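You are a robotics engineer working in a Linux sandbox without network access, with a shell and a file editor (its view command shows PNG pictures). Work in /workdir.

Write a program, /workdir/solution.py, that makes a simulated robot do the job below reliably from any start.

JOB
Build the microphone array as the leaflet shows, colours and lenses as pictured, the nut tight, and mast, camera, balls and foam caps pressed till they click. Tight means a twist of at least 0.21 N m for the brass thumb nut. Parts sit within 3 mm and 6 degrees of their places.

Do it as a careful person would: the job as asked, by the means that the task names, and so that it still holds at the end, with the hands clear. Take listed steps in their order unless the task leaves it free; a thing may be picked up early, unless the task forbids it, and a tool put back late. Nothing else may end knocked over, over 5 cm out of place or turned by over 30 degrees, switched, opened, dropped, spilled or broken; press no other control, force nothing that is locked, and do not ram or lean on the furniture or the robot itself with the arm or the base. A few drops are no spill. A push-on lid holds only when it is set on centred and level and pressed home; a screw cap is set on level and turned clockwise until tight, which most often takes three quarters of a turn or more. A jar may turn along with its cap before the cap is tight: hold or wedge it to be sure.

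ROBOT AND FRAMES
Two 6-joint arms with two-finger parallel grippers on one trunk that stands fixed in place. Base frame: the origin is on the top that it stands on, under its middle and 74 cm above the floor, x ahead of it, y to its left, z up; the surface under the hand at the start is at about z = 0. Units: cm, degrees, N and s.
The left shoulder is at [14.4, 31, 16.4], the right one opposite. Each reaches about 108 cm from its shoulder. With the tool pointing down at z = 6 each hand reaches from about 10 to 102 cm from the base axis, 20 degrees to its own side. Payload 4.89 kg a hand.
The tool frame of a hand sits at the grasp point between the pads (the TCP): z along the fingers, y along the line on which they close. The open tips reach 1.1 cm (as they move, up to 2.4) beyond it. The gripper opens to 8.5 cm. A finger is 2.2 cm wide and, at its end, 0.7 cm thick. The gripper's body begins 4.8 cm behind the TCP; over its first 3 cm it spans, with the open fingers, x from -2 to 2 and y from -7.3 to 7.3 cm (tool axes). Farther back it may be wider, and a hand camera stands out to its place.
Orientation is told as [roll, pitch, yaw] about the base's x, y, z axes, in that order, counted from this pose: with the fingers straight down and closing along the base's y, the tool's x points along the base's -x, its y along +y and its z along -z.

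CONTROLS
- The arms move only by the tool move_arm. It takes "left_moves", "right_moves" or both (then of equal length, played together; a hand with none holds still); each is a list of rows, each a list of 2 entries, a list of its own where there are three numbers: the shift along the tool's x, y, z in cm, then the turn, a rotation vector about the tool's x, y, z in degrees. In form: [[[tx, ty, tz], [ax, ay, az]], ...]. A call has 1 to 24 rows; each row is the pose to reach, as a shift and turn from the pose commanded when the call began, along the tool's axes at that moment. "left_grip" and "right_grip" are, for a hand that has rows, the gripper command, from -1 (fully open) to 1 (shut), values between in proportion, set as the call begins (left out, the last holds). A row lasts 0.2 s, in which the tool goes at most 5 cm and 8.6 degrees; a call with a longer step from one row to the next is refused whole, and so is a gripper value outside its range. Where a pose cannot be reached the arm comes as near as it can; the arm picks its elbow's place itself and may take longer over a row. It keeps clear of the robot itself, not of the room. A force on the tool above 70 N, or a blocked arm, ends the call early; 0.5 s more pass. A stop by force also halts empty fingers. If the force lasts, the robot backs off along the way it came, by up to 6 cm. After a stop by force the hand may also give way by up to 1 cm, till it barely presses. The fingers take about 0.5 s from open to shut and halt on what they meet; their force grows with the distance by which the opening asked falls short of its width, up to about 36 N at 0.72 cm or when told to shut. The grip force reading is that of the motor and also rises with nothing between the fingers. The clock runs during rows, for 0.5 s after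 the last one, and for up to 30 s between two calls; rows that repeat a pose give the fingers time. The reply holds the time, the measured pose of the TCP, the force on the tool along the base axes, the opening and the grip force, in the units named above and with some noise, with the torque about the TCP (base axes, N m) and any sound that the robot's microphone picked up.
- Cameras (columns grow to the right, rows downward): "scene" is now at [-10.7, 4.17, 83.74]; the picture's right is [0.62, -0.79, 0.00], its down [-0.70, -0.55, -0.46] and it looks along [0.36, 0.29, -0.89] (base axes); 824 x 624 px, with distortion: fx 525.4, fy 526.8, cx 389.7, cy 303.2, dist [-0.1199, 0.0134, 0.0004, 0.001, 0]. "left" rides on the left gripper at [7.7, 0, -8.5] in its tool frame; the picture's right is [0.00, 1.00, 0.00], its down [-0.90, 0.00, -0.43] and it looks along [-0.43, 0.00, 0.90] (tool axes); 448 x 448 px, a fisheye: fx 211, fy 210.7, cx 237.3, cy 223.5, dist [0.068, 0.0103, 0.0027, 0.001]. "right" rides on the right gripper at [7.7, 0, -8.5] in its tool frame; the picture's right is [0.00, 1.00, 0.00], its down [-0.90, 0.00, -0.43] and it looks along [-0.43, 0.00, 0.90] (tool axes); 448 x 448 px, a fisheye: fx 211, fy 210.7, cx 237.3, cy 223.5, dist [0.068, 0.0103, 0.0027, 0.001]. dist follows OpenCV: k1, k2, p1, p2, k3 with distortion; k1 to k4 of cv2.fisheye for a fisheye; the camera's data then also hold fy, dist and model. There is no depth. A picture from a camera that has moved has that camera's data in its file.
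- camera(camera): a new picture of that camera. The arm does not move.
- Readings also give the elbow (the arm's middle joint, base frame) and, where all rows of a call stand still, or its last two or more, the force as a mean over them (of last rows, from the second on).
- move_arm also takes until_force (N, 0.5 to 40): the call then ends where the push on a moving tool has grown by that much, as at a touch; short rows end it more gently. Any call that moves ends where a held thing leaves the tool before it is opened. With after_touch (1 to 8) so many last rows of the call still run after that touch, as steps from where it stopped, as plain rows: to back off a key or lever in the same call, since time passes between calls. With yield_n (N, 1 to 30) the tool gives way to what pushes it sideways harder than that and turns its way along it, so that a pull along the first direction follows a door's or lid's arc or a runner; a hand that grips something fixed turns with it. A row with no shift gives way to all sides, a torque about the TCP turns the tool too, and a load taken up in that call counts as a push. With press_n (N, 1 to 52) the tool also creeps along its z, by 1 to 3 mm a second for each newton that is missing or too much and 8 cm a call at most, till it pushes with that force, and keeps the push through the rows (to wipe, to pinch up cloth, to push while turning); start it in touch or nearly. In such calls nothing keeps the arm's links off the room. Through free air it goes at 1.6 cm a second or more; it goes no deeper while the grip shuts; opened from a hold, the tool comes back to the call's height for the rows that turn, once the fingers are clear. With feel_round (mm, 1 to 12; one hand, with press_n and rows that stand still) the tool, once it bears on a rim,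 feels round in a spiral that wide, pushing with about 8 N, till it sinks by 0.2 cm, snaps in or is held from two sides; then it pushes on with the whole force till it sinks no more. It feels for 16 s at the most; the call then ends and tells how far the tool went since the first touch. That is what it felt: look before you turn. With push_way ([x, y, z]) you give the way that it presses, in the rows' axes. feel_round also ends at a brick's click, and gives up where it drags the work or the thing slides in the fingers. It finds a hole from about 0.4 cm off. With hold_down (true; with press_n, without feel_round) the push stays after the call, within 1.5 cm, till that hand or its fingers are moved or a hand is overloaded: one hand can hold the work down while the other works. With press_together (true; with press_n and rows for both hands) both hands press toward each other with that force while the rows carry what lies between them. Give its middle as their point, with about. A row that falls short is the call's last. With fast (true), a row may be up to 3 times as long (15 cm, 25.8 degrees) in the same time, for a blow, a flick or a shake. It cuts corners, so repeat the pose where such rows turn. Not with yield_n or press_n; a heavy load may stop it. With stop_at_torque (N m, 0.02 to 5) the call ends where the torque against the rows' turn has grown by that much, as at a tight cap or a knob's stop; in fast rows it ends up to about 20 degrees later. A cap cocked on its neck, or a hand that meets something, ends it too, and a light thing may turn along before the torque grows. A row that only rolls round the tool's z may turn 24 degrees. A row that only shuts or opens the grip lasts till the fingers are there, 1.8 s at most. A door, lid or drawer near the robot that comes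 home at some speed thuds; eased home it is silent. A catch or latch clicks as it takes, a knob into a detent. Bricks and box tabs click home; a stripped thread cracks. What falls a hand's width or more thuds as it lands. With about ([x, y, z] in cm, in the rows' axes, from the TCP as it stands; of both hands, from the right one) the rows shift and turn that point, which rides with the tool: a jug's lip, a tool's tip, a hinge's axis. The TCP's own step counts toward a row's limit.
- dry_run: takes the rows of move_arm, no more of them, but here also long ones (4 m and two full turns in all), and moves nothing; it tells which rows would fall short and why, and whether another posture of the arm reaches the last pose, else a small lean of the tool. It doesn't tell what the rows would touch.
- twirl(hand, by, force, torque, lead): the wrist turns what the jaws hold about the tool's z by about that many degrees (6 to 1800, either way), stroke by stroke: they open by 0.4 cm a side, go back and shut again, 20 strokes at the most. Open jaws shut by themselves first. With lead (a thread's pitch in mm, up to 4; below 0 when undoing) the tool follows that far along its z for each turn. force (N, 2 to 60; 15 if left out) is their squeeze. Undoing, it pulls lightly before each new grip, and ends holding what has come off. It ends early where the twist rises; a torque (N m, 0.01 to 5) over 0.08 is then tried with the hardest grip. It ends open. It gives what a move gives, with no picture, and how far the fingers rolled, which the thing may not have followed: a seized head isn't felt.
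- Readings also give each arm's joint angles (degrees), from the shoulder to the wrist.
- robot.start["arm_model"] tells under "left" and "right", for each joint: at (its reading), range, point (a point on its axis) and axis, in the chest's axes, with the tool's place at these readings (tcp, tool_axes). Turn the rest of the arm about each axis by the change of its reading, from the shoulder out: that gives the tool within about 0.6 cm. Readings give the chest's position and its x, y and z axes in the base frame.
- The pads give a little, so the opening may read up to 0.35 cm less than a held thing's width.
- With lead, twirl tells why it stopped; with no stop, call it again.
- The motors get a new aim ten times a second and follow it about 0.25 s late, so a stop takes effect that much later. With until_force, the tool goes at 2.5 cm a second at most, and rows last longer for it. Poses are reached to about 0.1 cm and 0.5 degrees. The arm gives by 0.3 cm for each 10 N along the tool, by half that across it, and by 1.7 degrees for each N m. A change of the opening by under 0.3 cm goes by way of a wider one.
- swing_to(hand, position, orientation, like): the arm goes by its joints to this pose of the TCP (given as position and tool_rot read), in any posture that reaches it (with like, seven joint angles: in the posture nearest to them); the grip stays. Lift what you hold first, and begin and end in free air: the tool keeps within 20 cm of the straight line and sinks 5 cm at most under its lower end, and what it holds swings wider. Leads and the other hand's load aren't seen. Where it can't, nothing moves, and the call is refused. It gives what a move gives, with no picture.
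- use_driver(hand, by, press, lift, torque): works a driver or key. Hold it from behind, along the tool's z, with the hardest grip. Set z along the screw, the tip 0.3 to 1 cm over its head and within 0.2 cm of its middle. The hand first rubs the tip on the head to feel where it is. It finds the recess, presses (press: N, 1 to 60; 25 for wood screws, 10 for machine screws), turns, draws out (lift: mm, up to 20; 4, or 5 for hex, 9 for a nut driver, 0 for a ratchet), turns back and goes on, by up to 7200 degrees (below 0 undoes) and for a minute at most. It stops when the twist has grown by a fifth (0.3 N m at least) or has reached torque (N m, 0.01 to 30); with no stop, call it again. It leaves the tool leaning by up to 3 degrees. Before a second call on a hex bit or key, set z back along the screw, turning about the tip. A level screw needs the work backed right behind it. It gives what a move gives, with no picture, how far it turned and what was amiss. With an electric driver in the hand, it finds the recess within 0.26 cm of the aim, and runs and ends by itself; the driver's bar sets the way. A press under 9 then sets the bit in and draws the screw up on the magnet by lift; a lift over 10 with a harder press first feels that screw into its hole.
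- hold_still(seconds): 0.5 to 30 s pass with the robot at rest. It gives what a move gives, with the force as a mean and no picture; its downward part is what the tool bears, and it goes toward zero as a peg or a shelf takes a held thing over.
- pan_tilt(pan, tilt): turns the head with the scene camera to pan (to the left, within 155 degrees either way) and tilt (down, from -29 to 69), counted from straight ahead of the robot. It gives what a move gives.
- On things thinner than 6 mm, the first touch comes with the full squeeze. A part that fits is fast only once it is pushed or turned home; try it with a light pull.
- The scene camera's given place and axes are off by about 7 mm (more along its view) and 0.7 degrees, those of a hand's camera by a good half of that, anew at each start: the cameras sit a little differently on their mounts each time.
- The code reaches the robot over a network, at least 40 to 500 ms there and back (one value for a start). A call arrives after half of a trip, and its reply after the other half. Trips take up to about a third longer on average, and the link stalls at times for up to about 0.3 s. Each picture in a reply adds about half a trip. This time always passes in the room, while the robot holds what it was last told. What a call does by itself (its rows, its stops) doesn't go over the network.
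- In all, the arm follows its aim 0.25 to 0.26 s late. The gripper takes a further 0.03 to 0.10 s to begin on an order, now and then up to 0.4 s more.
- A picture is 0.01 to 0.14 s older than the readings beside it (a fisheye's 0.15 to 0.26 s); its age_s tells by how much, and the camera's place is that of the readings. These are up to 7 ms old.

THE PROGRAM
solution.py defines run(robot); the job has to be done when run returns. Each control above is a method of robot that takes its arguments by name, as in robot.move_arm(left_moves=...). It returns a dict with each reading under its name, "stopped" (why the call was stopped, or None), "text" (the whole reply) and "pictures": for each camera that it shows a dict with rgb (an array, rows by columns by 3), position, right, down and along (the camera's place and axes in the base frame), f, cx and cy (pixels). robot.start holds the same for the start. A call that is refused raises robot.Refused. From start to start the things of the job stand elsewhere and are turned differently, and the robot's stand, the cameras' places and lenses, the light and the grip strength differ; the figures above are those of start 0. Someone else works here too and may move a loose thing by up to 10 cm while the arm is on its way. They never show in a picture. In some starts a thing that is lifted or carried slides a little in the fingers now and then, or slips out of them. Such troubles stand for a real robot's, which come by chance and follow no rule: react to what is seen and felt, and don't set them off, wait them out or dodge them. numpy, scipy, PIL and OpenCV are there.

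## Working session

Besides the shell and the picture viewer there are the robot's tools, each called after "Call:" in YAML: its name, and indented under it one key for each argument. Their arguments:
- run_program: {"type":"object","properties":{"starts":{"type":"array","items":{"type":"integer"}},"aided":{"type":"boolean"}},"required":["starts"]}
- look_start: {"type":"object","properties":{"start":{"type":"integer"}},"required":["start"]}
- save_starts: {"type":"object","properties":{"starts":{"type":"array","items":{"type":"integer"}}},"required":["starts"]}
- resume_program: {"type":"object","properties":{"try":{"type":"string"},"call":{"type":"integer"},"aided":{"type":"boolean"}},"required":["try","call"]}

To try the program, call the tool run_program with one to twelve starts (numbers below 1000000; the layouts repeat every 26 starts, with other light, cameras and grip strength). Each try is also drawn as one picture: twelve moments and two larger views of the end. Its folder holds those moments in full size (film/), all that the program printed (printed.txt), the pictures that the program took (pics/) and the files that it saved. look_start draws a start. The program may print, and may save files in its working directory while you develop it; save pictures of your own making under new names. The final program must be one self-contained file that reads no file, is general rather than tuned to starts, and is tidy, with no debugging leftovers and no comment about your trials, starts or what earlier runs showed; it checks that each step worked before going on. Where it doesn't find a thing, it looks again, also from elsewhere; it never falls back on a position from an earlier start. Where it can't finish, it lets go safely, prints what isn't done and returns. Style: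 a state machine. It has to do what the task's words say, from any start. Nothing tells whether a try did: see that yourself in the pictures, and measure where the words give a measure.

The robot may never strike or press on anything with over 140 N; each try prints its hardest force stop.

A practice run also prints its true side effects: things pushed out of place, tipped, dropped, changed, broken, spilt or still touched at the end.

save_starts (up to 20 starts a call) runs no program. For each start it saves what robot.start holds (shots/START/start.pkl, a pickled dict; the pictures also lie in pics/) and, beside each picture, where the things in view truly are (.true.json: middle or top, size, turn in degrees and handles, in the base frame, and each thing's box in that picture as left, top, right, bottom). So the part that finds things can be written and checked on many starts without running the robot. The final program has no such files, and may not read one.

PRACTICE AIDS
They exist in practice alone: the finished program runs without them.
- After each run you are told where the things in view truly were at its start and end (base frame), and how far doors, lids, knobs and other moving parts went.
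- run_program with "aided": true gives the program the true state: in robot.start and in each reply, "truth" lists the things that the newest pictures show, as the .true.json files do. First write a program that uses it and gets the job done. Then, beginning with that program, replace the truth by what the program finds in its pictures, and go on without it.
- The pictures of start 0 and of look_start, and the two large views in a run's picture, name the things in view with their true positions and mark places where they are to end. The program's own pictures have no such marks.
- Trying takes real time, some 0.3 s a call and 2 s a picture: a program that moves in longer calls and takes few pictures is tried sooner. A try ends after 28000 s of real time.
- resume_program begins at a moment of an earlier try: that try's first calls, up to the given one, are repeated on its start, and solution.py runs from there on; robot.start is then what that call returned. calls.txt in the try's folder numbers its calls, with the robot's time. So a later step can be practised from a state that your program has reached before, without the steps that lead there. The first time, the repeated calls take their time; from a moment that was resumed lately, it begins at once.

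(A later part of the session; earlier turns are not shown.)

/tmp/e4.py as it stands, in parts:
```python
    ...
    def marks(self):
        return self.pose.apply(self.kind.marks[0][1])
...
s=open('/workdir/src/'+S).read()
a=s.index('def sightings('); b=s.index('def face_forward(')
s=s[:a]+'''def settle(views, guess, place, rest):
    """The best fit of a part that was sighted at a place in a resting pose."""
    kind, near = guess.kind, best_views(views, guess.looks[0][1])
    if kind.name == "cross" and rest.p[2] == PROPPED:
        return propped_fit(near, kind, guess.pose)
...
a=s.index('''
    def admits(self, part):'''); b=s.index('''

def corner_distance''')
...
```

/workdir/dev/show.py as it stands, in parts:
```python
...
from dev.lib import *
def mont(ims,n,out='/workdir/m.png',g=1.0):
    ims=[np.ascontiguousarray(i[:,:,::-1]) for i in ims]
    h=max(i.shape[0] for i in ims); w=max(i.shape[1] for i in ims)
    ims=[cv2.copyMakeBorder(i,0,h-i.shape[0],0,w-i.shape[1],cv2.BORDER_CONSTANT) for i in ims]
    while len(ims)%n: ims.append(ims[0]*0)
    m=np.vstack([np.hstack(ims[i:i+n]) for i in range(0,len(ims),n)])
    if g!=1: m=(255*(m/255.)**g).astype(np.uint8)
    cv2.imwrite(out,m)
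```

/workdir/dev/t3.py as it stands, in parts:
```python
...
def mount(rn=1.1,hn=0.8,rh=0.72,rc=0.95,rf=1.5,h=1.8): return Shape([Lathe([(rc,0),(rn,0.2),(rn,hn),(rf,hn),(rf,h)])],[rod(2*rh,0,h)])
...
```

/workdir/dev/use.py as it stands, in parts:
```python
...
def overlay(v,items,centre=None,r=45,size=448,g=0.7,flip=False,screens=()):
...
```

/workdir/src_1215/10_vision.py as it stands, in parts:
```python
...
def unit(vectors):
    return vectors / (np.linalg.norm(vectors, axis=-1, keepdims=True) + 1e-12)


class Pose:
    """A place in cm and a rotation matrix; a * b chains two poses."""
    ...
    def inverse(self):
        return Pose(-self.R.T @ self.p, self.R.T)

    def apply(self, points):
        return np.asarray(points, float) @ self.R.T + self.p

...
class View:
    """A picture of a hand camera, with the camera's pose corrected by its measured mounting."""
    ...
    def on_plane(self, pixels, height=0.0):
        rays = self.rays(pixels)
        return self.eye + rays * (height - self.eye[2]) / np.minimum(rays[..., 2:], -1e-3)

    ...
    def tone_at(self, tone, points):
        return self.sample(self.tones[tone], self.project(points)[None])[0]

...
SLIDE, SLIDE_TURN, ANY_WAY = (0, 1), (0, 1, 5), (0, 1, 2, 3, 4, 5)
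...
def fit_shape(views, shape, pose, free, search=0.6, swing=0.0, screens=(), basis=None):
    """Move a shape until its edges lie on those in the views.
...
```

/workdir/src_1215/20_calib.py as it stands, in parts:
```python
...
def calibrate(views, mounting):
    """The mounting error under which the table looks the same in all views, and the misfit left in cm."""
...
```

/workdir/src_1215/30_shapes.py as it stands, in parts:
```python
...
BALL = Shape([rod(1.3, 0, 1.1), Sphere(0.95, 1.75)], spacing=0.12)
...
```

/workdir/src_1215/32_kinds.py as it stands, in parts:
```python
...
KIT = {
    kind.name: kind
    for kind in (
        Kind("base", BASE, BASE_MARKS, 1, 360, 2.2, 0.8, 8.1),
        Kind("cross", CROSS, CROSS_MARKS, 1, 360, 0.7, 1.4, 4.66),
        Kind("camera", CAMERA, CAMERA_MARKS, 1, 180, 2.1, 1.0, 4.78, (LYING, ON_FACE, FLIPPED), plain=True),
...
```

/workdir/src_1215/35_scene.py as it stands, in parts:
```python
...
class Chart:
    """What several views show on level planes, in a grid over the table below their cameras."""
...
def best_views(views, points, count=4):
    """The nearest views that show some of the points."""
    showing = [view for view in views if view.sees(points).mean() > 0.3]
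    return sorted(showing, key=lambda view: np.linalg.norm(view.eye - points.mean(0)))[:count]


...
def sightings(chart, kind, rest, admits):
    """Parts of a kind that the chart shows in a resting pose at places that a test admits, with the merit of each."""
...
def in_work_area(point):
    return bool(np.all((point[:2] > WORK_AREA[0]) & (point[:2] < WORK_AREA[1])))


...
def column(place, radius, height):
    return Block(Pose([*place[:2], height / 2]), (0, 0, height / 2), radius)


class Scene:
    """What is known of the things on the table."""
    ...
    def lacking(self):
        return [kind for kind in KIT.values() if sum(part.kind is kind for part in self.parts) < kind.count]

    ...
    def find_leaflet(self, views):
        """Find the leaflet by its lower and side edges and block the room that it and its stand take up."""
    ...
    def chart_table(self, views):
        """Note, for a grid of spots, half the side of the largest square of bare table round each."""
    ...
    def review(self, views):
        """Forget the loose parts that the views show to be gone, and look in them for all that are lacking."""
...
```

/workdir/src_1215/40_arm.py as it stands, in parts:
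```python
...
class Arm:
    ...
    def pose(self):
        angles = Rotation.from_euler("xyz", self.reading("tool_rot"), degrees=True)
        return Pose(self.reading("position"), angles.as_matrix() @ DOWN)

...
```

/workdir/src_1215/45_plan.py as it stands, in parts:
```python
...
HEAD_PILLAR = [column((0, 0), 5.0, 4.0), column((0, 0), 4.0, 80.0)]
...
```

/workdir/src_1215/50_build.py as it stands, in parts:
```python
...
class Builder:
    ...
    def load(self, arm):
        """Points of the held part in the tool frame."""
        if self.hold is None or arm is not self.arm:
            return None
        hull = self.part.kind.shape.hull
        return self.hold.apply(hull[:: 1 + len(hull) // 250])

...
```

Call:
run_program:
  starts: [105,106,107,109,116,121,123,127,128,129]

```text
start 105: the program ran to its end; ended at 1366 s after 728 calls; force stops 0; side effects: none; picture: runs/039_start105/film.png
truly, at the start (base frame, cm): array base middle [22.7, 42.1, 3.4], turned -92.0 degrees; white cross middle [28.6, 59.8, 0.4], turned 0.0 degrees; rubber mount middle [26.4, 25.1, 0.9], turned -91.0 degrees; red pencil microphone middle [35.2, 20.9, 3.7], turned -91.0 degrees; rubber mount middle [25.0, 30.3, 0.9], turned -102.0 degrees; yellow pencil microphone middle [35.5, 31.3, 3.7], turned -91.0 degrees; rubber mount middle [28.9, 19.8, 0.9], turned -61.0 degrees; green pencil microphone middle [35.1, 15.7, 3.7], turned -91.0 degrees; rubber mount middle [25.2, 8.0, 0.9], turned -64.0 degrees; blue pencil microphone middle [35.3, 26.1, 3.7], turned -91.0 degrees; square mast middle [21.7, 76.0, 5.3], turned -70.0 degrees; brass thumb nut middle [28.2, 72.4, 0.8], turned -93.0 degrees; stereo camera middle [42.0, 64.7, 1.7], turned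 -121.0 degrees; round foam cap middle [14.5, 26.4, 1.9], turned -77.0 degrees; round foam cap middle [20.9, 24.0, 1.9], turned -78.0 degrees; round foam cap middle [26.6, 14.1, 1.9], turned -63.0 degrees
truly, at the end (base frame, cm): array base middle [47.0, -5.4, 3.4], turned -90.0 degrees; white cross middle [47.0, -5.5, 10.1], turned -90.0 degrees; rubber mount middle [53.5, -12.0, 10.6], turned -104.0 degrees; red pencil microphone middle [40.3, 1.2, 11.8], turned -93.0 degrees; rubber mount middle [40.3, -12.0, 10.6], turned 17.0 degrees; yellow pencil microphone middle [40.4, -12.0, 11.8], turned 89.0 degrees; rubber mount middle [53.6, 1.2, 10.6], turned -30.0 degrees; green pencil microphone middle [53.5, -12.0, 11.8], turned -105.0 degrees; rubber mount middle [40.3, 1.2, 10.6], turned -31.0 degrees; blue pencil microphone middle [53.7, 1.2, 11.8], turned -121.0 degrees; square mast middle [47.0, -5.4, 6.5], turned 180.0 degrees; brass thumb nut middle [47.0, -5.4, 11.3], turned 144.0 degrees; stereo camera middle [41.5, -5.4, 3.4], turned -90.0 degrees; round foam cap middle [53.5, -12.0, 14.8], turned 74.0 degrees; round foam cap middle [40.4, -12.0, 14.8], turned -33.0 degrees; round foam cap middle [53.7, 1.2, 14.8], turned -96.0 degrees
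sight: the base is not where it was
insert: the cross stopped 0.42 cm over its seat

start 106: the program ran to its end; ended at 1445 s after 794 calls; force stops 0; side effects: none; picture: runs/039_start106/film.png
truly, at the start (base frame, cm): array base middle [29.1, 40.2, 3.4], turned -85.0 degrees; white cross middle [23.5, 60.5, 0.4], turned 3.0 degrees; rubber mount middle [16.9, 36.6, 0.9], turned -75.0 degrees; red pencil microphone middle [32.3, 12.2, 3.7], turned -103.0 degrees; rubber mount middle [27.5, 28.6, 0.9], turned -100.0 degrees; yellow pencil microphone middle [34.7, 22.3, 3.7], turned -103.0 degrees; rubber mount middle [23.8, 13.8, 0.9], turned -82.0 degrees; green pencil microphone middle [31.1, 7.1, 3.7], turned -103.0 degrees; rubber mount middle [25.1, 8.0, 0.9], turned -92.0 degrees; blue pencil microphone middle [33.5, 17.2, 3.7], turned -103.0 degrees; square mast middle [15.3, 73.7, 5.3], turned -89.0 degrees; brass thumb nut middle [22.9, 75.5, 0.8], turned -128.0 degrees; stereo camera middle [36.9, 71.4, 1.7], turned -118.0 degrees; round foam cap middle [14.4, 30.4, 1.9], turned -72.0 degrees; round foam cap middle [17.1, 22.5, 1.9], turned -97.0 degrees; round foam cap middle [24.2, 18.8, 1.9], turned -91.0 degrees
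truly, at the end (base frame, cm): array base middle [46.3, -3.0, 3.4], turned -90.0 degrees; white cross middle [46.3, -3.0, 10.1], turned -90.0 degrees; rubber mount middle [52.8, 3.7, 10.6], turned -161.0 degrees; red pencil microphone middle [39.6, 3.7, 11.8], turned -83.0 degrees; rubber mount middle [39.6, 3.7, 10.6], turned -89.0 degrees; yellow pencil microphone middle [39.6, -9.6, 11.8], turned 93.0 degrees; rubber mount middle [39.6, -9.6, 10.6], turned 50.0 degrees; green pencil microphone middle [52.8, -9.5, 11.8], turned -85.0 degrees; rubber mount middle [52.9, -9.5, 10.6], turned -124.0 degrees; blue pencil microphone middle [52.8, 3.7, 11.8], turned -131.0 degrees; square mast middle [46.3, -3.0, 6.5], turned -180.0 degrees; brass thumb nut middle [46.3, -3.0, 11.3], turned -85.0 degrees; stereo camera middle [40.8, -3.0, 3.4], turned -90.0 degrees; round foam cap middle [52.8, 3.7, 14.8], turned -117.0 degrees; round foam cap middle [39.6, -9.6, 14.8], turned -53.0 degrees; round foam cap middle [52.8, -9.5, 14.8], turned 75.0 degrees
insert: the ball stopped -0.07 cm over its seat
insert: the green microphone stopped 1.60 cm over its seat

start 107: the program ran to its end; ended at 1189 s after 697 calls; force stops 0; side effects: none; picture: runs/039_start107/film.png
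truly, at the start (base frame, cm): array base middle [22.7, 41.5, 3.4], turned -99.0 degrees; white cross middle [28.5, 60.4, 0.4], turned 4.0 degrees; rubber mount middle [13.7, 26.5, 0.9], turned -110.0 degrees; red pencil microphone middle [31.3, 12.4, 3.7], turned -94.0 degrees; rubber mount middle [34.7, 31.0, 0.9], turned -62.0 degrees; yellow pencil microphone middle [32.0, 22.8, 3.7], turned -94.0 degrees; rubber mount middle [13.0, 17.0, 0.9], turned -84.0 degrees; green pencil microphone middle [31.0, 7.2, 3.7], turned -94.0 degrees; rubber mount middle [37.9, 5.8, 0.9], turned -79.0 degrees; blue pencil microphone middle [31.7, 17.6, 3.7], turned -94.0 degrees; square mast middle [12.1, 76.4, 5.3], turned -115.0 degrees; brass thumb nut middle [17.1, 74.0, 0.8], turned -87.0 degrees; stereo camera middle [43.0, 67.0, 1.7], turned -82.0 degrees; round foam cap middle [19.3, 29.1, 1.9], turned -57.0 degrees; round foam cap middle [19.3, 22.0, 1.9], turned -96.0 degrees; round foam cap middle [20.4, 13.5, 1.9], turned -56.0 degrees
truly, at the end (base frame, cm): array base middle [51.6, -3.4, 3.4], turned -90.0 degrees; white cross middle [51.6, -3.4, 10.1], turned -90.0 degrees; rubber mount middle [58.1, -10.1, 10.6], turned -152.0 degrees; red pencil microphone middle [45.0, 3.2, 11.8], turned -96.0 degrees; rubber mount middle [45.0, 3.2, 10.6], turned -49.0 degrees; rubber mount middle [44.9, -10.0, 10.6], turned -9.0 degrees; green pencil microphone middle [58.1, -10.1, 11.8], turned -93.0 degrees; rubber mount middle [58.2, 3.1, 10.6], turned -20.0 degrees; blue pencil microphone middle [58.2, 3.1, 11.8], turned -121.0 degrees; square mast middle [51.6, -3.4, 6.5], turned 90.0 degrees; brass thumb nut middle [51.6, -3.4, 11.3], turned 136.0 degrees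; stereo camera middle [46.1, -3.4, 3.4], turned -90.0 degrees; round foam cap middle [58.2, 3.1, 14.8], turned -102.0 degrees; round foam cap middle [44.9, -10.0, 14.8], turned -52.0 degrees; round foam cap middle [58.1, -10.1, 14.8], turned 109.0 degrees; round foam cap middle [45.0, 3.2, 14.8], turned -62.0 degrees

start 109: the program ran to its end; ended at 1251 s after 691 calls; force stops 0; side effects: none; picture: runs/039_start109/film.png
truly, at the start (base frame, cm): array base middle [28.0, 37.8, 3.4], turned -93.0 degrees; white cross middle [22.5, 58.9, 0.4], turned 3.0 degrees; rubber mount middle [13.7, 28.9, 0.9], turned -79.0 degrees; red pencil microphone middle [33.6, 14.7, 3.7], turned -90.0 degrees; rubber mount middle [26.5, 24.7, 0.9], turned -82.0 degrees; yellow pencil microphone middle [33.6, 25.1, 3.7], turned -90.0 degrees; rubber mount middle [25.3, 15.2, 0.9], turned -74.0 degrees; green pencil microphone middle [33.5, 9.5, 3.7], turned -90.0 degrees; rubber mount middle [25.0, 6.6, 0.9], turned -95.0 degrees; blue pencil microphone middle [33.6, 19.9, 3.7], turned -90.0 degrees; square mast middle [7.9, 65.9, 5.3], turned -105.0 degrees; brass thumb nut middle [27.9, 73.2, 0.8], turned -72.0 degrees; stereo camera middle [40.0, 67.5, 1.7], turned -76.0 degrees; round foam cap middle [20.5, 26.3, 1.9], turned -101.0 degrees; round foam cap middle [8.9, 21.2, 1.9], turned -76.0 degrees; round foam cap middle [14.4, 16.2, 1.9], turned -87.0 degrees
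truly, at the end (base frame, cm): array base middle [47.0, -5.2, 3.4], turned -90.0 degrees; white cross middle [47.0, -5.3, 10.1], turned -90.0 degrees; rubber mount middle [40.3, 1.3, 10.6], turned -78.0 degrees; red pencil microphone middle [40.3, 1.3, 11.8], turned -90.0 degrees; rubber mount middle [53.5, 1.3, 10.6], turned -30.0 degrees; yellow pencil microphone middle [40.4, -11.8, 11.8], turned 100.0 degrees; rubber mount middle [53.7, -11.8, 10.6], turned -60.0 degrees; green pencil microphone middle [53.7, -11.8, 11.8], turned -89.0 degrees; rubber mount middle [40.4, -11.9, 10.6], turned 0.0 degrees; blue pencil microphone middle [53.4, 1.3, 11.8], turned -112.0 degrees; square mast middle [47.0, -5.2, 6.5], turned 91.0 degrees; brass thumb nut middle [47.0, -5.2, 11.3], turned 150.0 degrees; stereo camera middle [41.5, -5.3, 3.4], turned -89.0 degrees; round foam cap middle [40.4, -11.8, 14.8], turned 48.0 degrees; round foam cap middle [40.3, 1.3, 14.8], turned -91.0 degrees; round foam cap middle [53.4, 1.3, 14.8], turned -44.0 degrees
take: the fingers did not get hold of the base

start 116: the program ran to its end; ended at 1273 s after 791 calls; force stops 0; side effects: none; picture: runs/039_start116/film.png
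truly, at the start (base frame, cm): array base middle [22.4, 40.3, 3.4], turned -106.0 degrees; white cross middle [26.8, 60.3, 0.4], turned 1.0 degrees; rubber mount middle [24.0, 25.7, 0.9], turned -74.0 degrees; red pencil microphone middle [31.7, 15.4, 3.7], turned -88.0 degrees; rubber mount middle [25.5, 20.3, 0.9], turned -90.0 degrees; yellow pencil microphone middle [31.2, 25.8, 3.7], turned -88.0 degrees; rubber mount middle [25.0, 13.4, 0.9], turned -99.0 degrees; green pencil microphone middle [31.9, 10.2, 3.7], turned -88.0 degrees; rubber mount middle [25.3, 8.3, 0.9], turned -89.0 degrees; blue pencil microphone middle [31.4, 20.6, 3.7], turned -88.0 degrees; square mast middle [9.2, 72.5, 5.3], turned -66.0 degrees; brass thumb nut middle [13.1, 60.4, 0.8], turned -53.0 degrees; stereo camera middle [22.2, 78.1, 1.7], turned -53.0 degrees; round foam cap middle [14.0, 27.5, 1.9], turned -94.0 degrees; round foam cap middle [8.2, 26.6, 1.9], turned -72.0 degrees; round foam cap middle [12.4, 11.6, 1.9], turned -112.0 degrees
truly, at the end (base frame, cm): array base middle [46.2, -2.0, 3.4], turned -90.0 degrees; white cross middle [46.2, -2.0, 10.1], turned -91.0 degrees; rubber mount middle [39.7, 4.7, 10.6], turned -70.0 degrees; red pencil microphone middle [39.6, 4.7, 11.8], turned -87.0 degrees; rubber mount middle [39.5, -8.5, 10.6], turned -107.0 degrees; yellow pencil microphone middle [39.5, -8.4, 11.8], turned 92.0 degrees; rubber mount middle [52.8, 4.4, 10.6], turned -61.0 degrees; green pencil microphone middle [52.6, -8.7, 11.8], turned -89.0 degrees; rubber mount middle [52.6, -8.7, 10.6], turned 167.0 degrees; blue pencil microphone middle [52.8, 4.4, 11.8], turned -119.0 degrees; square mast middle [46.2, -2.0, 6.5], turned 179.0 degrees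; brass thumb nut middle [46.2, -2.0, 11.3], turned 151.0 degrees; stereo camera middle [40.7, -2.0, 3.4], turned -91.0 degrees; round foam cap middle [52.6, -8.7, 14.8], turned 55.0 degrees; round foam cap middle [52.8, 4.4, 14.8], turned -119.0 degrees; round foam cap middle [39.5, -8.4, 14.8], turned -68.0 degrees
sight: the camera is not where it was
take_back: the cross does not sit square

start 121: the program ran to its end; ended at 1356 s after 690 calls; force stops 0; side effects: none; picture: runs/039_start121/film.png
truly, at the start (base frame, cm): array base middle [23.1, 42.0, 3.4], turned -85.0 degrees; white cross middle [26.0, 60.0, 0.4], turned 0.0 degrees; rubber mount middle [25.1, 30.5, 0.9], turned -104.0 degrees; red pencil microphone middle [35.4, 21.5, 3.7], turned -89.0 degrees; rubber mount middle [14.1, 23.7, 0.9], turned -76.0 degrees; yellow pencil microphone middle [35.3, 31.9, 3.7], turned -89.0 degrees; rubber mount middle [29.1, 17.8, 0.9], turned -85.0 degrees; green pencil microphone middle [35.5, 16.3, 3.7], turned -89.0 degrees; rubber mount middle [13.8, 15.1, 0.9], turned -126.0 degrees; blue pencil microphone middle [35.3, 26.7, 3.7], turned -89.0 degrees; square mast middle [15.2, 66.5, 5.3], turned -90.0 degrees; brass thumb nut middle [14.8, 72.6, 0.8], turned -61.0 degrees; stereo camera middle [34.6, 73.3, 1.7], turned -117.0 degrees; round foam cap middle [22.9, 24.8, 1.9], turned -90.0 degrees; round foam cap middle [11.0, 31.5, 1.9], turned -125.0 degrees; round foam cap middle [25.4, 12.1, 1.9], turned -85.0 degrees
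truly, at the end (base frame, cm): array base middle [56.6, -3.2, 3.4], turned -90.0 degrees; white cross middle [56.7, -3.2, 10.1], turned -91.0 degrees; rubber mount middle [63.2, -9.9, 10.6], turned -75.0 degrees; red pencil microphone middle [50.1, 3.4, 11.8], turned -89.0 degrees; rubber mount middle [50.0, -9.7, 10.6], turned -1.0 degrees; yellow pencil microphone middle [50.0, -9.6, 11.8], turned 90.0 degrees; rubber mount middle [63.4, 3.2, 10.6], turned -38.0 degrees; green pencil microphone middle [63.2, -9.9, 11.8], turned -90.0 degrees; rubber mount middle [50.1, 3.4, 10.6], turned -113.0 degrees; blue pencil microphone middle [63.4, 3.3, 11.8], turned -120.0 degrees; square mast middle [56.6, -3.2, 6.5], turned 179.0 degrees; brass thumb nut middle [56.6, -3.2, 11.3], turned 149.0 degrees; stereo camera middle [51.1, -3.2, 3.4], turned -91.0 degrees; round foam cap middle [50.0, -9.6, 14.8], turned 59.0 degrees; round foam cap middle [63.4, 3.3, 14.8], turned -170.0 degrees; round foam cap middle [50.1, 3.4, 14.8], turned -85.0 degrees

start 123: the program ran to its end; ended at 1266 s after 782 calls; force stops 0; side effects: none; picture: runs/039_start123/film.png
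truly, at the start (base frame, cm): array base middle [24.4, 39.6, 3.4], turned -109.0 degrees; white cross middle [29.5, 60.6, 0.4], turned -6.0 degrees; rubber mount middle [32.4, 24.4, 0.9], turned -90.0 degrees; red pencil microphone middle [40.9, 28.2, 3.7], turned -92.0 degrees; rubber mount middle [24.8, 22.2, 0.9], turned -76.0 degrees; yellow pencil microphone middle [41.4, 38.6, 3.7], turned -92.0 degrees; rubber mount middle [35.2, 15.6, 0.9], turned -61.0 degrees; green pencil microphone middle [40.7, 23.0, 3.7], turned -92.0 degrees; rubber mount middle [37.6, 8.3, 0.9], turned -62.0 degrees; blue pencil microphone middle [41.2, 33.4, 3.7], turned -92.0 degrees; square mast middle [11.9, 68.0, 5.3], turned -96.0 degrees; brass thumb nut middle [17.0, 60.8, 0.8], turned -79.0 degrees; stereo camera middle [35.8, 76.0, 1.7], turned -81.0 degrees; round foam cap middle [17.5, 25.9, 1.9], turned -86.0 degrees; round foam cap middle [13.4, 13.2, 1.9], turned -68.0 degrees; round foam cap middle [24.6, 12.8, 1.9], turned -122.0 degrees
truly, at the end (base frame, cm): array base middle [51.1, -1.5, 3.4], turned -90.0 degrees; white cross middle [51.1, -1.5, 10.1], turned -90.0 degrees; rubber mount middle [44.5, -8.2, 10.6], turned -76.0 degrees; red pencil microphone middle [44.4, 5.1, 11.8], turned -93.0 degrees; rubber mount middle [44.4, 5.1, 10.6], turned -60.0 degrees; yellow pencil microphone middle [44.6, -8.2, 11.8], turned 82.0 degrees; rubber mount middle [57.7, -8.2, 10.6], turned 72.0 degrees; green pencil microphone middle [57.8, -8.2, 11.8], turned -88.0 degrees; rubber mount middle [57.6, 5.1, 10.6], turned 0.0 degrees; blue pencil microphone middle [57.6, 5.1, 11.8], turned -123.0 degrees; square mast middle [51.1, -1.5, 6.5], turned 90.0 degrees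; brass thumb nut middle [51.1, -1.5, 11.3], turned 145.0 degrees; stereo camera middle [45.6, -1.5, 3.4], turned -90.0 degrees; round foam cap middle [57.6, 5.1, 14.8], turned -118.0 degrees; round foam cap middle [57.8, -8.2, 14.8], turned 20.0 degrees; round foam cap middle [44.6, -8.2, 14.8], turned -26.0 degrees
take_back: the mount does not sit square

start 127: the program ran to its end; ended at 1128 s after 666 calls; force stops 0; side effects: none; picture: runs/039_start127/film.png
truly, at the start (base frame, cm): array base middle [23.4, 38.6, 3.4], turned -79.0 degrees; white cross middle [21.0, 58.9, 0.4], turned -8.0 degrees; rubber mount middle [26.9, 26.2, 0.9], turned -85.0 degrees; red pencil microphone middle [37.1, 13.8, 3.7], turned -69.0 degrees; rubber mount middle [37.5, 29.7, 0.9], turned -91.0 degrees; yellow pencil microphone middle [33.3, 23.5, 3.7], turned -69.0 degrees; rubber mount middle [25.3, 15.3, 0.9], turned -107.0 degrees; green pencil microphone middle [39.0, 8.9, 3.7], turned -69.0 degrees; rubber mount middle [13.4, 18.3, 0.9], turned -88.0 degrees; blue pencil microphone middle [35.2, 18.6, 3.7], turned -69.0 degrees; square mast middle [6.4, 62.0, 5.3], turned -109.0 degrees; brass thumb nut middle [39.2, 68.1, 0.8], turned -81.0 degrees; stereo camera middle [27.5, 76.2, 1.7], turned -59.0 degrees; round foam cap middle [11.1, 31.6, 1.9], turned -94.0 degrees; round foam cap middle [17.6, 24.6, 1.9], turned -60.0 degrees; round foam cap middle [7.5, 19.4, 1.9], turned -95.0 degrees
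truly, at the end (base frame, cm): array base middle [54.2, -2.3, 3.4], turned -90.0 degrees; white cross middle [54.2, -2.2, 10.1], turned -90.0 degrees; rubber mount middle [47.6, -8.9, 10.6], turned -87.0 degrees; red pencil microphone middle [47.6, 4.3, 11.8], turned -82.0 degrees; rubber mount middle [60.9, -8.8, 10.6], turned 30.0 degrees; yellow pencil microphone middle [47.6, -8.9, 11.8], turned 102.0 degrees; rubber mount middle [47.6, 4.3, 10.6], turned -90.0 degrees; green pencil microphone middle [39.4, 9.0, 3.7], turned -67.0 degrees; rubber mount middle [60.7, 4.4, 10.6], turned -42.0 degrees; blue pencil microphone middle [35.4, 18.7, 3.7], turned -69.0 degrees; square mast middle [54.2, -2.3, 6.5], turned 90.0 degrees; brass thumb nut middle [54.2, -2.3, 11.3], turned 172.0 degrees; stereo camera middle [48.7, -2.3, 3.4], turned -90.0 degrees; round foam cap middle [11.1, 31.6, 1.9], turned -94.0 degrees; round foam cap middle [17.6, 24.6, 1.9], turned -60.0 degrees; round foam cap middle [7.5, 19.4, 1.9], turned -95.0 degrees
insert: the yellow microphone stopped 5.16 cm over its seat
search: no yellow microphone can be found or reached
Not done: fitting the yellow microphone, fitting the green microphone, fitting the blue microphone, fitting the cap, fitting the cap, fitting the cap, fitting the cap

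start 128: the program ran to its end; ended at 765 s after 441 calls; force stops 0; side effects: none; picture: runs/039_start128/film.png
truly, at the start (base frame, cm): array base middle [25.0, 40.7, 3.4], turned -102.0 degrees; white cross middle [25.3, 61.5, 0.4], turned 0.0 degrees; rubber mount middle [26.0, 26.1, 0.9], turned -88.0 degrees; red pencil microphone middle [34.8, 15.3, 3.7], turned -78.0 degrees; rubber mount middle [25.2, 20.7, 0.9], turned -106.0 degrees; yellow pencil microphone middle [32.7, 25.5, 3.7], turned -78.0 degrees; rubber mount middle [24.8, 14.3, 0.9], turned -91.0 degrees; green pencil microphone middle [35.8, 10.2, 3.7], turned -78.0 degrees; rubber mount middle [26.6, 8.5, 0.9], turned -78.0 degrees; blue pencil microphone middle [33.8, 20.4, 3.7], turned -78.0 degrees; square mast middle [12.0, 61.8, 5.3], turned -91.0 degrees; brass thumb nut middle [16.3, 76.5, 0.8], turned -63.0 degrees; stereo camera middle [30.3, 78.3, 1.7], turned -110.0 degrees; round foam cap middle [18.0, 25.6, 1.9], turned -107.0 degrees; round foam cap middle [18.8, 19.5, 1.9], turned -92.0 degrees; round foam cap middle [12.3, 15.2, 1.9], turned -53.0 degrees
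truly, at the end (base frame, cm): array base middle [46.9, -5.1, 3.4], turned -90.0 degrees; white cross middle [54.7, -22.4, 0.4], turned -60.0 degrees; rubber mount middle [26.0, 26.1, 0.9], turned -88.0 degrees; red pencil microphone middle [34.8, 15.3, 3.7], turned -78.0 degrees; rubber mount middle [25.2, 20.7, 0.9], turned -106.0 degrees; yellow pencil microphone middle [32.7, 25.5, 3.7], turned -78.0 degrees; rubber mount middle [24.8, 14.3, 0.9], turned -91.0 degrees; green pencil microphone middle [35.8, 10.2, 3.7], turned -78.0 degrees; rubber mount middle [26.6, 8.5, 0.9], turned -78.0 degrees; blue pencil microphone middle [33.8, 20.4, 3.7], turned -78.0 degrees; square mast middle [12.0, 61.8, 5.3], turned -91.0 degrees; brass thumb nut middle [16.3, 76.5, 0.8], turned -63.0 degrees; stereo camera middle [41.4, -5.1, 3.4], turned -91.0 degrees; round foam cap middle [18.0, 25.6, 1.9], turned -107.0 degrees; round foam cap middle [18.8, 19.5, 1.9], turned -92.0 degrees; round foam cap middle [12.3, 15.2, 1.9], turned -53.0 degrees
sight: things near the base have moved
sight: the ball is not where it was
insert: the ball stopped 0.67 cm over its seat
set_down: the ball does not stand where it was put
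sight: the ball is not where it was
sight: the ball is not where it was
sight: the ball is not where it was
take: the fingers did not get hold of the ball
sight: the ball is not where it was
sight: the ball is not where it was
sight: the ball is not where it was
Not done: fitting the ball, fitting the mast, fitting the cross, fitting the nut, fitting the mount, fitting the mount, fitting the mount, fitting the mount, fitting the red microphone, fitting the yellow microphone, fitting the green microphone, fitting the blue microphone, fitting the cap, fitting the cap, fitting the cap, fitting the cap

start 129: the program ran to its end; ended at 1673 s after 828 calls; force stops 0; side effects: none; picture: runs/039_start129/film.png
truly, at the start (base frame, cm): array base middle [23.6, 45.4, 3.4], turned -88.0 degrees; white cross middle [20.0, 65.1, 0.4], turned 8.0 degrees; rubber mount middle [35.4, 33.9, 0.9], turned -80.0 degrees; red pencil microphone middle [31.8, 17.5, 3.7], turned -95.0 degrees; rubber mount middle [24.6, 25.7, 0.9], turned -71.0 degrees; yellow pencil microphone middle [32.7, 27.9, 3.7], turned -95.0 degrees; rubber mount middle [13.5, 28.0, 0.9], turned -53.0 degrees; green pencil microphone middle [31.3, 12.4, 3.7], turned -95.0 degrees; rubber mount middle [25.4, 17.5, 0.9], turned -73.0 degrees; blue pencil microphone middle [32.2, 22.7, 3.7], turned -95.0 degrees; square mast middle [16.3, 78.3, 5.3], turned -53.0 degrees; brass thumb nut middle [24.0, 82.2, 0.8], turned -99.0 degrees; stereo camera middle [38.2, 80.3, 1.7], turned -120.0 degrees; round foam cap middle [20.2, 34.2, 1.9], turned -96.0 degrees; round foam cap middle [14.6, 34.4, 1.9], turned -76.0 degrees; round foam cap middle [12.0, 22.3, 1.9], turned -52.0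 degrees
truly, at the end (base frame, cm): array base middle [48.7, 4.2, 3.4], turned -90.0 degrees; white cross middle [48.7, 4.3, 10.1], turned -90.0 degrees; rubber mount middle [55.3, 10.8, 10.6], turned -120.0 degrees; red pencil microphone middle [42.3, 10.9, 11.8], turned -97.0 degrees; rubber mount middle [42.2, 10.9, 10.6], turned -91.0 degrees; yellow pencil microphone middle [42.1, -2.3, 11.8], turned 79.0 degrees; rubber mount middle [55.2, -2.4, 10.6], turned 153.0 degrees; green pencil microphone middle [55.2, -2.4, 11.8], turned -94.0 degrees; rubber mount middle [42.1, -2.3, 10.6], turned -72.0 degrees; blue pencil microphone middle [55.3, 10.9, 11.8], turned -112.0 degrees; square mast middle [48.7, 4.2, 6.5], turned 180.0 degrees; brass thumb nut middle [48.7, 4.2, 11.3], turned 146.0 degrees; stereo camera middle [43.2, 4.3, 3.4], turned -91.0 degrees; round foam cap middle [55.3, 10.9, 14.8], turned -127.0 degrees; round foam cap middle [55.2, -2.4, 14.8], turned 134.0 degrees; round foam cap middle [42.1, -2.3, 14.8], turned -7.0 degrees
insert: the mast stopped 3.48 cm over its seat
insert: the mast stopped 3.33 cm over its seat
approach: there is no way to take the cap
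approach: there is no way to take the cap
```

```bash
cd /workdir; ls runs/039_start128/ runs/039_start128/pics | head -30; head -5 runs/039_start128/calls.txt | cut -c1-300; cat runs/039_start128/pics/$(ls runs/039_start128/pics | grep json | sed -n 10p) | head -c 900
```

```text
runs/039_start128/:
calls.txt
film
film.png
pics
printed.txt
solution.py

runs/039_start128/pics:
000_left.json
000_left.png
000_right.json
000_right.png
000_scene.json
000_scene.png
006_right.json
006_right.png
012_right.json
012_right.png
021_left.json
021_left.png
027_left.json
027_left.png
032_left.json
032_left.png
036_left.json
036_left.png
042_left.json
042_left.png
047_left.json
1 1.0 s move_arm
2 1.9 s move_arm
3 2.0 s dry_run
4 3.6 s move_arm
5 4.7 s hold_still
{"position": [35.34, 71.22, 30.47], "right": [-0.3453, -0.9385, -0.0019], "down": [-0.8459, 0.3103, 0.4338], "along": [-0.4064, 0.1514, -0.901], "f": 211.0, "cx": 237.3, "cy": 223.5, "fy": 210.7, "dist": [0.068, 0.0103, 0.0027, 0.001], "model": "fisheye", "age_s": 0.161}
```

View /workdir/runs/039_start128/film.png

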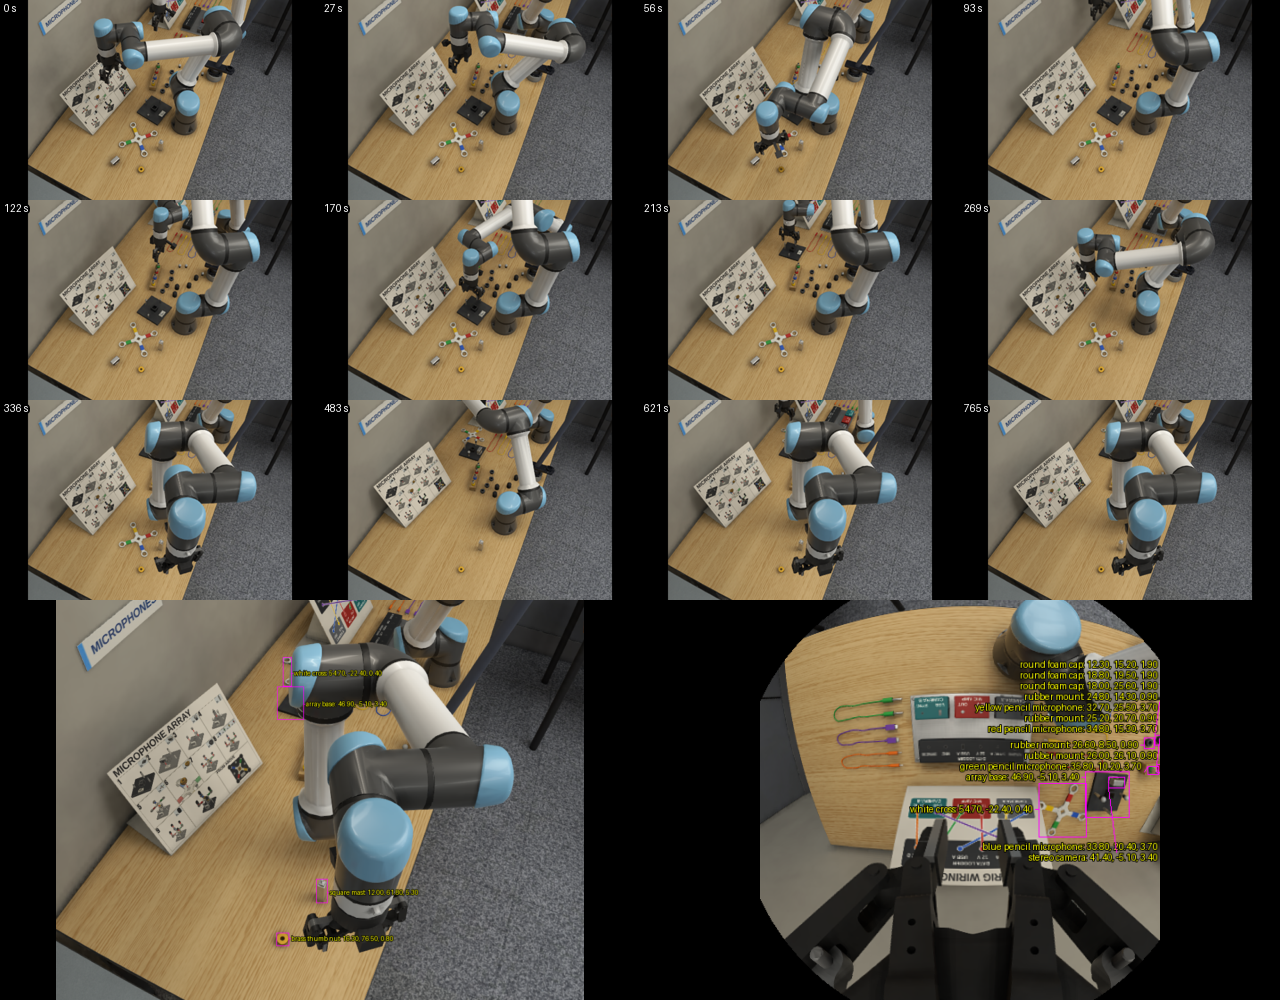

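```bash
cd /workdir && sed -n '/^class View/,/^class [A-Z][a-z]*\b/p' src/10_vision.py | head -130; ls runs/039_start128/pics | grep png | sed 's/.png//' | tr '\n' ' '; grep -n "^def " dev/use.py
```

```text
class View:
    """A picture of a hand camera, with the camera's pose corrected by its measured mounting."""

    def __init__(self, picture, mounting, tool, opening):
        axes = np.stack([picture["right"], picture["down"], picture["along"]], 1)
        self.told = Pose(picture["position"], Rotation.from_matrix(axes).as_matrix())
        self.tool, self.opening = tool, opening
        self.focal = np.array([picture["f"], picture["fy"]])
        self.centre = np.array([picture["cx"], picture["cy"]])
        self.bend = np.r_[1.0, picture["dist"]][::-1]
        self.rgb = cv2.GaussianBlur(np.asarray(picture["rgb"], np.uint8), (0, 0), 0.7)
        self.remount(mounting)

    def remount(self, mounting):
        self.camera = self.told * Pose().nudged(mounting)
        self.eye = self.camera.p
        self.__dict__.pop("clear", None)

    def project(self, points):
        local = (np.asarray(points, float) - self.eye) @ self.camera.R
        off_axis = np.hypot(local[..., 0], local[..., 1]) + 1e-9
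        angle = np.arctan2(off_axis, local[..., 2])
        scale = angle * np.polyval(self.bend, angle**2) / off_axis
        return local[..., :2] * scale[..., None] * self.focal + self.centre

    def rays(self, pixels):
        offset = (np.asarray(pixels, float) - self.centre) / self.focal
        bent = np.linalg.norm(offset, axis=-1, keepdims=True) + 1e-9
        angles = np.linspace(0, 1.6, 400)
        angle = np.interp(bent, angles * np.polyval(self.bend, angles**2), angles)
        return np.concatenate([offset / bent * np.sin(angle), np.cos(angle)], -1) @ self.camera.R.T

    def on_plane(self, pixels, height=0.0):
        rays = self.rays(pixels)
        return self.eye + rays * (height - self.eye[2]) / np.minimum(rays[..., 2:], -1e-3)

    @staticmethod
    def sample(image, pixels):
        """Values of an image of bytes, from zero to one, at a two-dimensional array of pixels; zero outside of it."""
        return cv2.remap(image, pixels.astype(np.float32), None, cv2.INTER_LINEAR) / np.float32(255)

    def clear(self):
        """White where the picture shows the room, black on the gripper and outside the lens."""
        mask = np.zeros(self.rgb.shape[:2], np.uint8)
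        cv2.circle(mask, tuple(int(c) for c in self.centre), int(1.12 * self.focal[0]), 255, -1)
        mask[int(self.project(self.tool.apply([2.0, 0, -5.2]))[1]) :] = 0
        for block in finger_blocks(self.opening):
            between = (block[:, None] + block[None]).reshape(-1, 3) / 2
            outline = cv2.convexHull(self.project(self.tool.apply(between)).round().astype(np.int32))
            cv2.fillConvexPoly(mask, outline, 0)
        return cv2.erode(mask, np.ones((5, 5), np.uint8), borderValue=0)

    def tones(self):
        """Images of how much each pixel looks like the table or like one of the parts' colours.

        Colours are counted from the table's own, which takes out the camera's cast and exposure.
        """
        logs = np.log(self.rgb + np.float32(6))
        light = logs.mean(-1)
        warm, green = logs[..., 0] - logs[..., 2], logs[..., 1] - (logs[..., 0] + logs[..., 2]) / 2
        usable = self.clear > 0
        table = usable & (warm > 0.25) & (warm < 1.1) & (light > np.percentile(light[usable], 95) - 0.7)
        if table.sum() < 500:
            table = usable
        light, warm, green = (x - np.median(x[table]) for x in (light, warm, green))
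        grey = ramp(np.maximum(np.abs(warm + 0.52) / 0.25, np.abs(green + 0.09) / 0.11), 1.2, 0.8)
        tones = {
            "wood": ramp(np.maximum(np.abs(warm - 0.03) / 0.27, np.abs(green) / 0.12), 1.2, 0.8) * ramp(light, -0.9, -0.7),
            "grey": grey,
            "pale": grey * ramp(light, -0.45, -0.2),
            "dark": grey * ramp(light, -0.2, -0.4),
            "black": grey * ramp(light, -0.7, -0.9),
            "unlit": ramp(light, -0.83, -0.93),
            "red": ramp(green, -0.14, -0.22) * ramp(warm, -0.15, 0.05),
            "yellow": ramp(green, 0.09, 0.16) * ramp(warm, 0.12, 0.28),
            "green": ramp(green, 0.08, 0.2) * ramp(warm, 0.0, -0.15),
            "blue": ramp(warm, -0.68, -0.85),
        }
        return {name: (255 * tone).astype(np.uint8) for name, tone in tones.items()}

    def tone_at(self, tone, points):
        return self.sample(self.tones[tone], self.project(points)[None])[0]

    def sees(self, points):
        return self.sample(self.clear, self.project(points)[None])[0] > 0.9


# ---------------------------------------------------------------- fitting shapes to pictures

SLIDE, SLIDE_TURN, ANY_WAY = (0, 1), (0, 1, 5), (0, 1, 2, 3, 4, 5)
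PROBE_STEP = 0.5


class Probes:
000_left 000_right 000_scene 006_right 012_right 021_left 027_left 032_left 036_left 042_left 047_left 051_left 056_left 062_left 067_left 073_left 078_left 086_right 090_right 096_right 101_right 105_right 110_right 114_right 119_right 123_right 128_right 134_right 138_right 145_right 152_right 158_right 177_right 186_left 192_left 202_left 211_left 221_right 227_right 232_right 241_right 246_right 251_right 257_right 264_right 272_left 277_left 281_left 287_left 292_left 299_left 305_left 315_left 330_left 335_left 340_left 345_left 357_right 363_right 367_right 372_right 378_right 383_right 387_right 392_right 398_right 404_right 408_right 413_right 421_right 430_right 434_right 440_right 445_right 450_right 454_right 460_right 465_right 471_right 476_right 481_right 486_right 6:def oldviews(run,idx,mount=np.zeros(6)):
10:def overlay(v,items,centre=None,r=45,size=448,g=0.7,flip=False,screens=()):
21:def views(run):
29:def mk(r,mount=None):
32:def raw(r,n=None,size=448):
37:def sheet(run,idx=None,n=6,size=300,g=0.75):
40:def survey(n):
43:def parts(r): return [Part(KIT[k],Pose(p,R),s) for k,p,R,s in r['parts']]
44:def cur(r):
48:def zoom(run,idx,r=60,size=320,n=5,dots=True,g=0.7):
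```

```bash
cd /workdir && cat > dev/tidy.py <<'E'
from dev.use import *
import os
from PIL import Image
CAM=Pose([7.7,0,-8.5],Rotation.from_matrix(np.stack([[0,1,0],[-0.9,0,-0.434],[-0.434,0,0.9]],1)).as_matrix())
class TV:
    def __init__(s,run):
        s.d=glob.glob(f'/workdir/runs/{run}')[0]+'/pics/'
        s.f={int(os.path.basename(f).split('_')[0]):f for f in sorted(glob.glob(s.d+'*.png')) if not os.path.basename(f).startswith('000')}
        s.n=sorted(s.f); s.side={n:s.f[n].split('_')[-1][:-4] for n in s.n}; s.m={'left':np.zeros(6),'right':np.zeros(6)}
        k=next(i for i in range(4,30) if s.side[s.n[i]]=='right'); s.k=k
        c=s.d+'../mount.pkl'
        if os.path.exists(c): s.m=pickle.load(open(c,'rb'))
        else:
            s.m={'left':calibrate([s(n) for n in s.n[k-4:k]],np.zeros(6))[0],'right':calibrate([s(n) for n in s.n[k:k+4]],np.zeros(6))[0]}; pickle.dump(s.m,open(c,'wb'))
    def __call__(s,n,opening=8.5):
        p=json.load(open(s.f[n][:-4]+'.json')); p['rgb']=np.array(Image.open(s.f[n]).convert('RGB'))
        told=Pose(p['position'],Rotation.from_matrix(np.stack([p['right'],p['down'],p['along']],1)).as_matrix())
        v=View(p,s.m[s.side[n]],told*CAM.inverse(),opening); v.n=n; return v
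    def scene(s):
        sc=Scene([column(p,r,h) for p in ((6,42),(6,-42)) for r,h in ((7.5,3),(6.3,22.5))]+HEAD_PILLAR)
        high=[v for v in (s(n) for n in s.n[4:s.k+12]) if v.eye[2]>28]
        sc.find_leaflet(high); sc.review(high); sc.chart_table(high); return sc
    def sheet(s,ns,n=4,size=330,g=0.75):
        ims=[]
        for i in ns:
            im=cv2.resize((255*(np.array(Image.open(s.f[i]).convert('RGB'))/255)**g).astype(np.uint8),(size,size)); cv2.putText(im,f'{i} {s(i).tool.p.round(1)}',(4,14),0,0.45,(255,255,0),1); ims.append(im)
        while len(ims)%n: ims.append(0*ims[0])
        Image.fromarray(np.vstack([np.hstack(ims[i:i+n]) for i in range(0,len(ims),n)])).save('/workdir/m.png')
E
cat > dev/t56.py <<'E'
from dev.tidy import *
t=TV('039_start128'); sc=t.scene()
print([(p.kind.name,p.middle) for p in sc.parts if p.kind.name in('ball','cross')],[k.name for k in sc.lacking()])
t.sheet([145,152,221,227,232,241,246,251,257,264,272,277])
E
OMP_NUM_THREADS=1 python3 -m dev.t56
```

```text
[('cross', array([25.37, 61.55,  0.4 ])), ('ball', array([20.03, -0.6 ,  1.35])), ('ball', array([24.02,  1.17,  1.35]))] ['ball']
```

View /workdir/m.png

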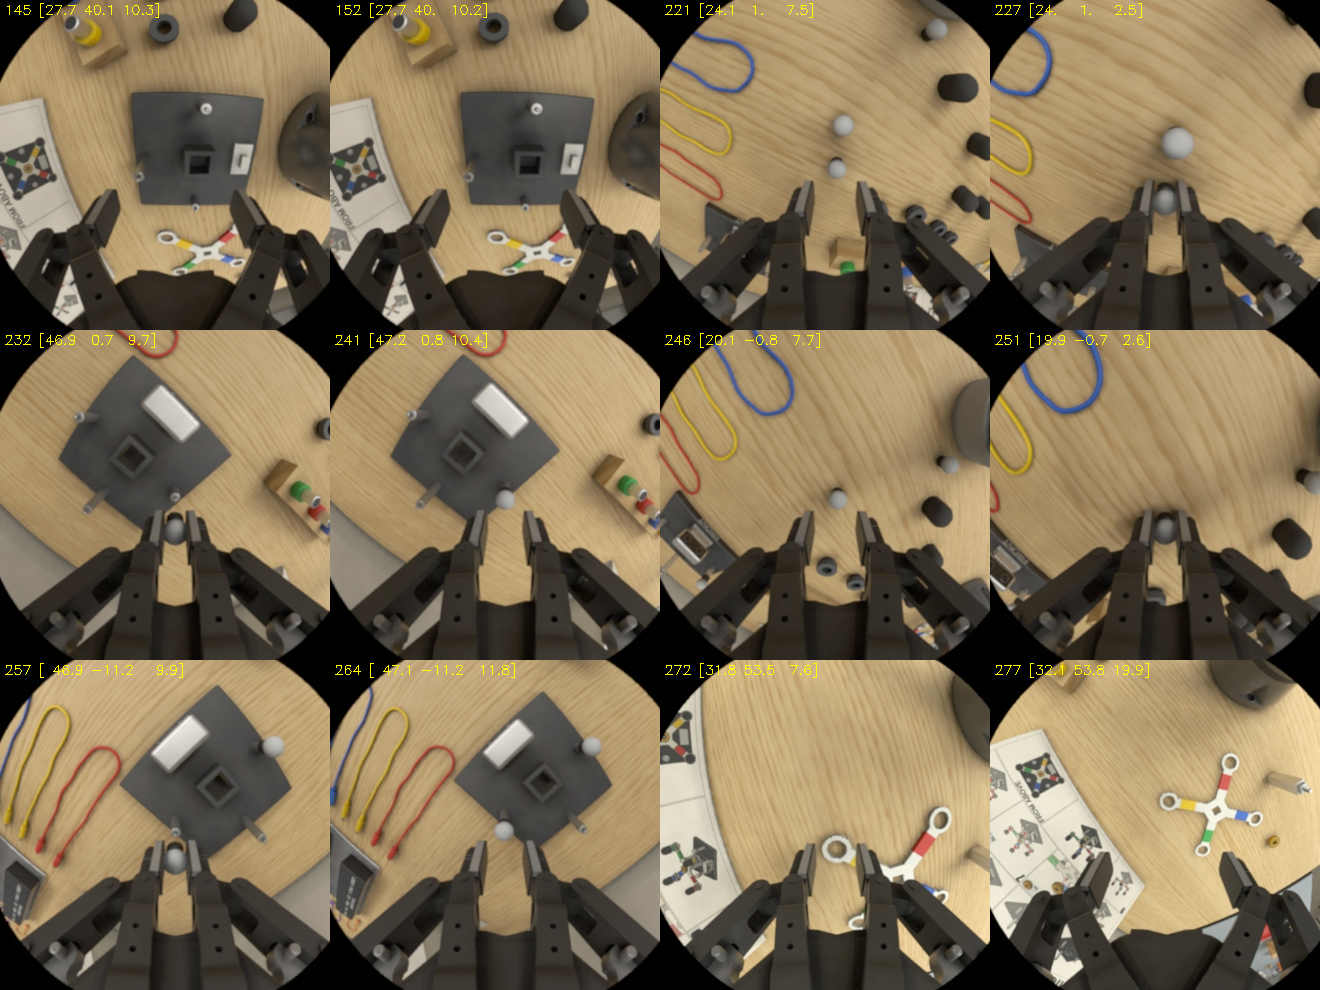

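```bash
cd /workdir && cat > dev/t57.py <<'E'
from dev.tidy import *
t=TV('039_start128')
v=t(246); P=v.on_plane(np.array([[(948-660)*448/330,(465-330)*448/330]]),1.75)[0]; print(P)
high=[v for v in (t(n) for n in t.n[4:t.k+12]) if v.eye[2]>28]
k=KIT['ball']; pose=Pose([P[0],P[1],0]); marks=pose.apply(k.marks[0][1])
ims=[]
for v in best_views(high,marks,8):
    print(v.n,v.eye,'steep %.2f'%unit(v.eye-P)[2],'pale %.2f grey %.2f'%(v.tone_at('pale',marks).mean(),v.tone_at('grey',marks).mean()))
    ims.append(overlay(v,[(BALL,pose)],r=25,size=300))
mont(ims,4)
ch=Chart(high)
print([(round(m,2),p.middle) for m,p in sightings(ch,k,Pose(),lambda p:True)])
pk=Chart.peaks
def pk2(s,*a):
    r=pk(s,a[0],a[1],0.2,a[3]); print([(round(float(x),2),p.p[:2]) for x,p in r if in_work_area(p.p)][:30]); return pk(s,*a)
Chart.peaks=pk2
sc=Scene([column(p,r,h) for p in ((6,42),(6,-42)) for r,h in ((7.5,3),(6.3,22.5))]+HEAD_PILLAR)
print([(round(m,2),p.middle) for m,p in sightings(ch,k,Pose(),lambda p:np.linalg.norm(p.middle-P)<3)])
f=fit_shape(best_views(high,marks),BALL,pose,SLIDE,0.5,0); print(f.support,f.pose.p)
E
OMP_NUM_THREADS=1 python3 -m dev.t57; cat dev/show.py | head -20
```

```text
[7.76 1.67 1.75]
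114 [16.08  0.22 29.98] steep 0.96 pale 0.60 grey 1.00
import sys; sys.path.insert(0,'/workdir')
from dev.lib import *
def mont(ims,n,out='/workdir/m.png',g=1.0):
    ims=[np.ascontiguousarray(i[:,:,::-1]) for i in ims]
    h=max(i.shape[0] for i in ims); w=max(i.shape[1] for i in ims)
    ims=[cv2.copyMakeBorder(i,0,h-i.shape[0],0,w-i.shape[1],cv2.BORDER_CONSTANT) for i in ims]
    while len(ims)%n: ims.append(ims[0]*0)
    m=np.vstack([np.hstack(ims[i:i+n]) for i in range(0,len(ims),n)])
    if g!=1: m=(255*(m/255.)**g).astype(np.uint8)
    cv2.imwrite(out,m)Traceback (most recent call last):
  File "<frozen runpy>", line 203, in _run_module_as_main
  File "<frozen runpy>", line 88, in _run_code
  File "/workdir/dev/t57.py", line 9, in <module>
    ims.append(overlay(v,[(BALL,pose)],r=25,size=300))
               ~~~~~~~^^^^^^^^^^^^^^^^^^^^^^^^^^^^^^^
  File "/workdir/dev/use.py", line 15, in overlay
    im=cv2.warpAffine(np.ascontiguousarray(v.picture['rgb']),M,(size,size),flags=cv2.INTER_CUBIC)
                                           ^^^^^^^^^
AttributeError: 'View' object has no attribute 'picture'
```

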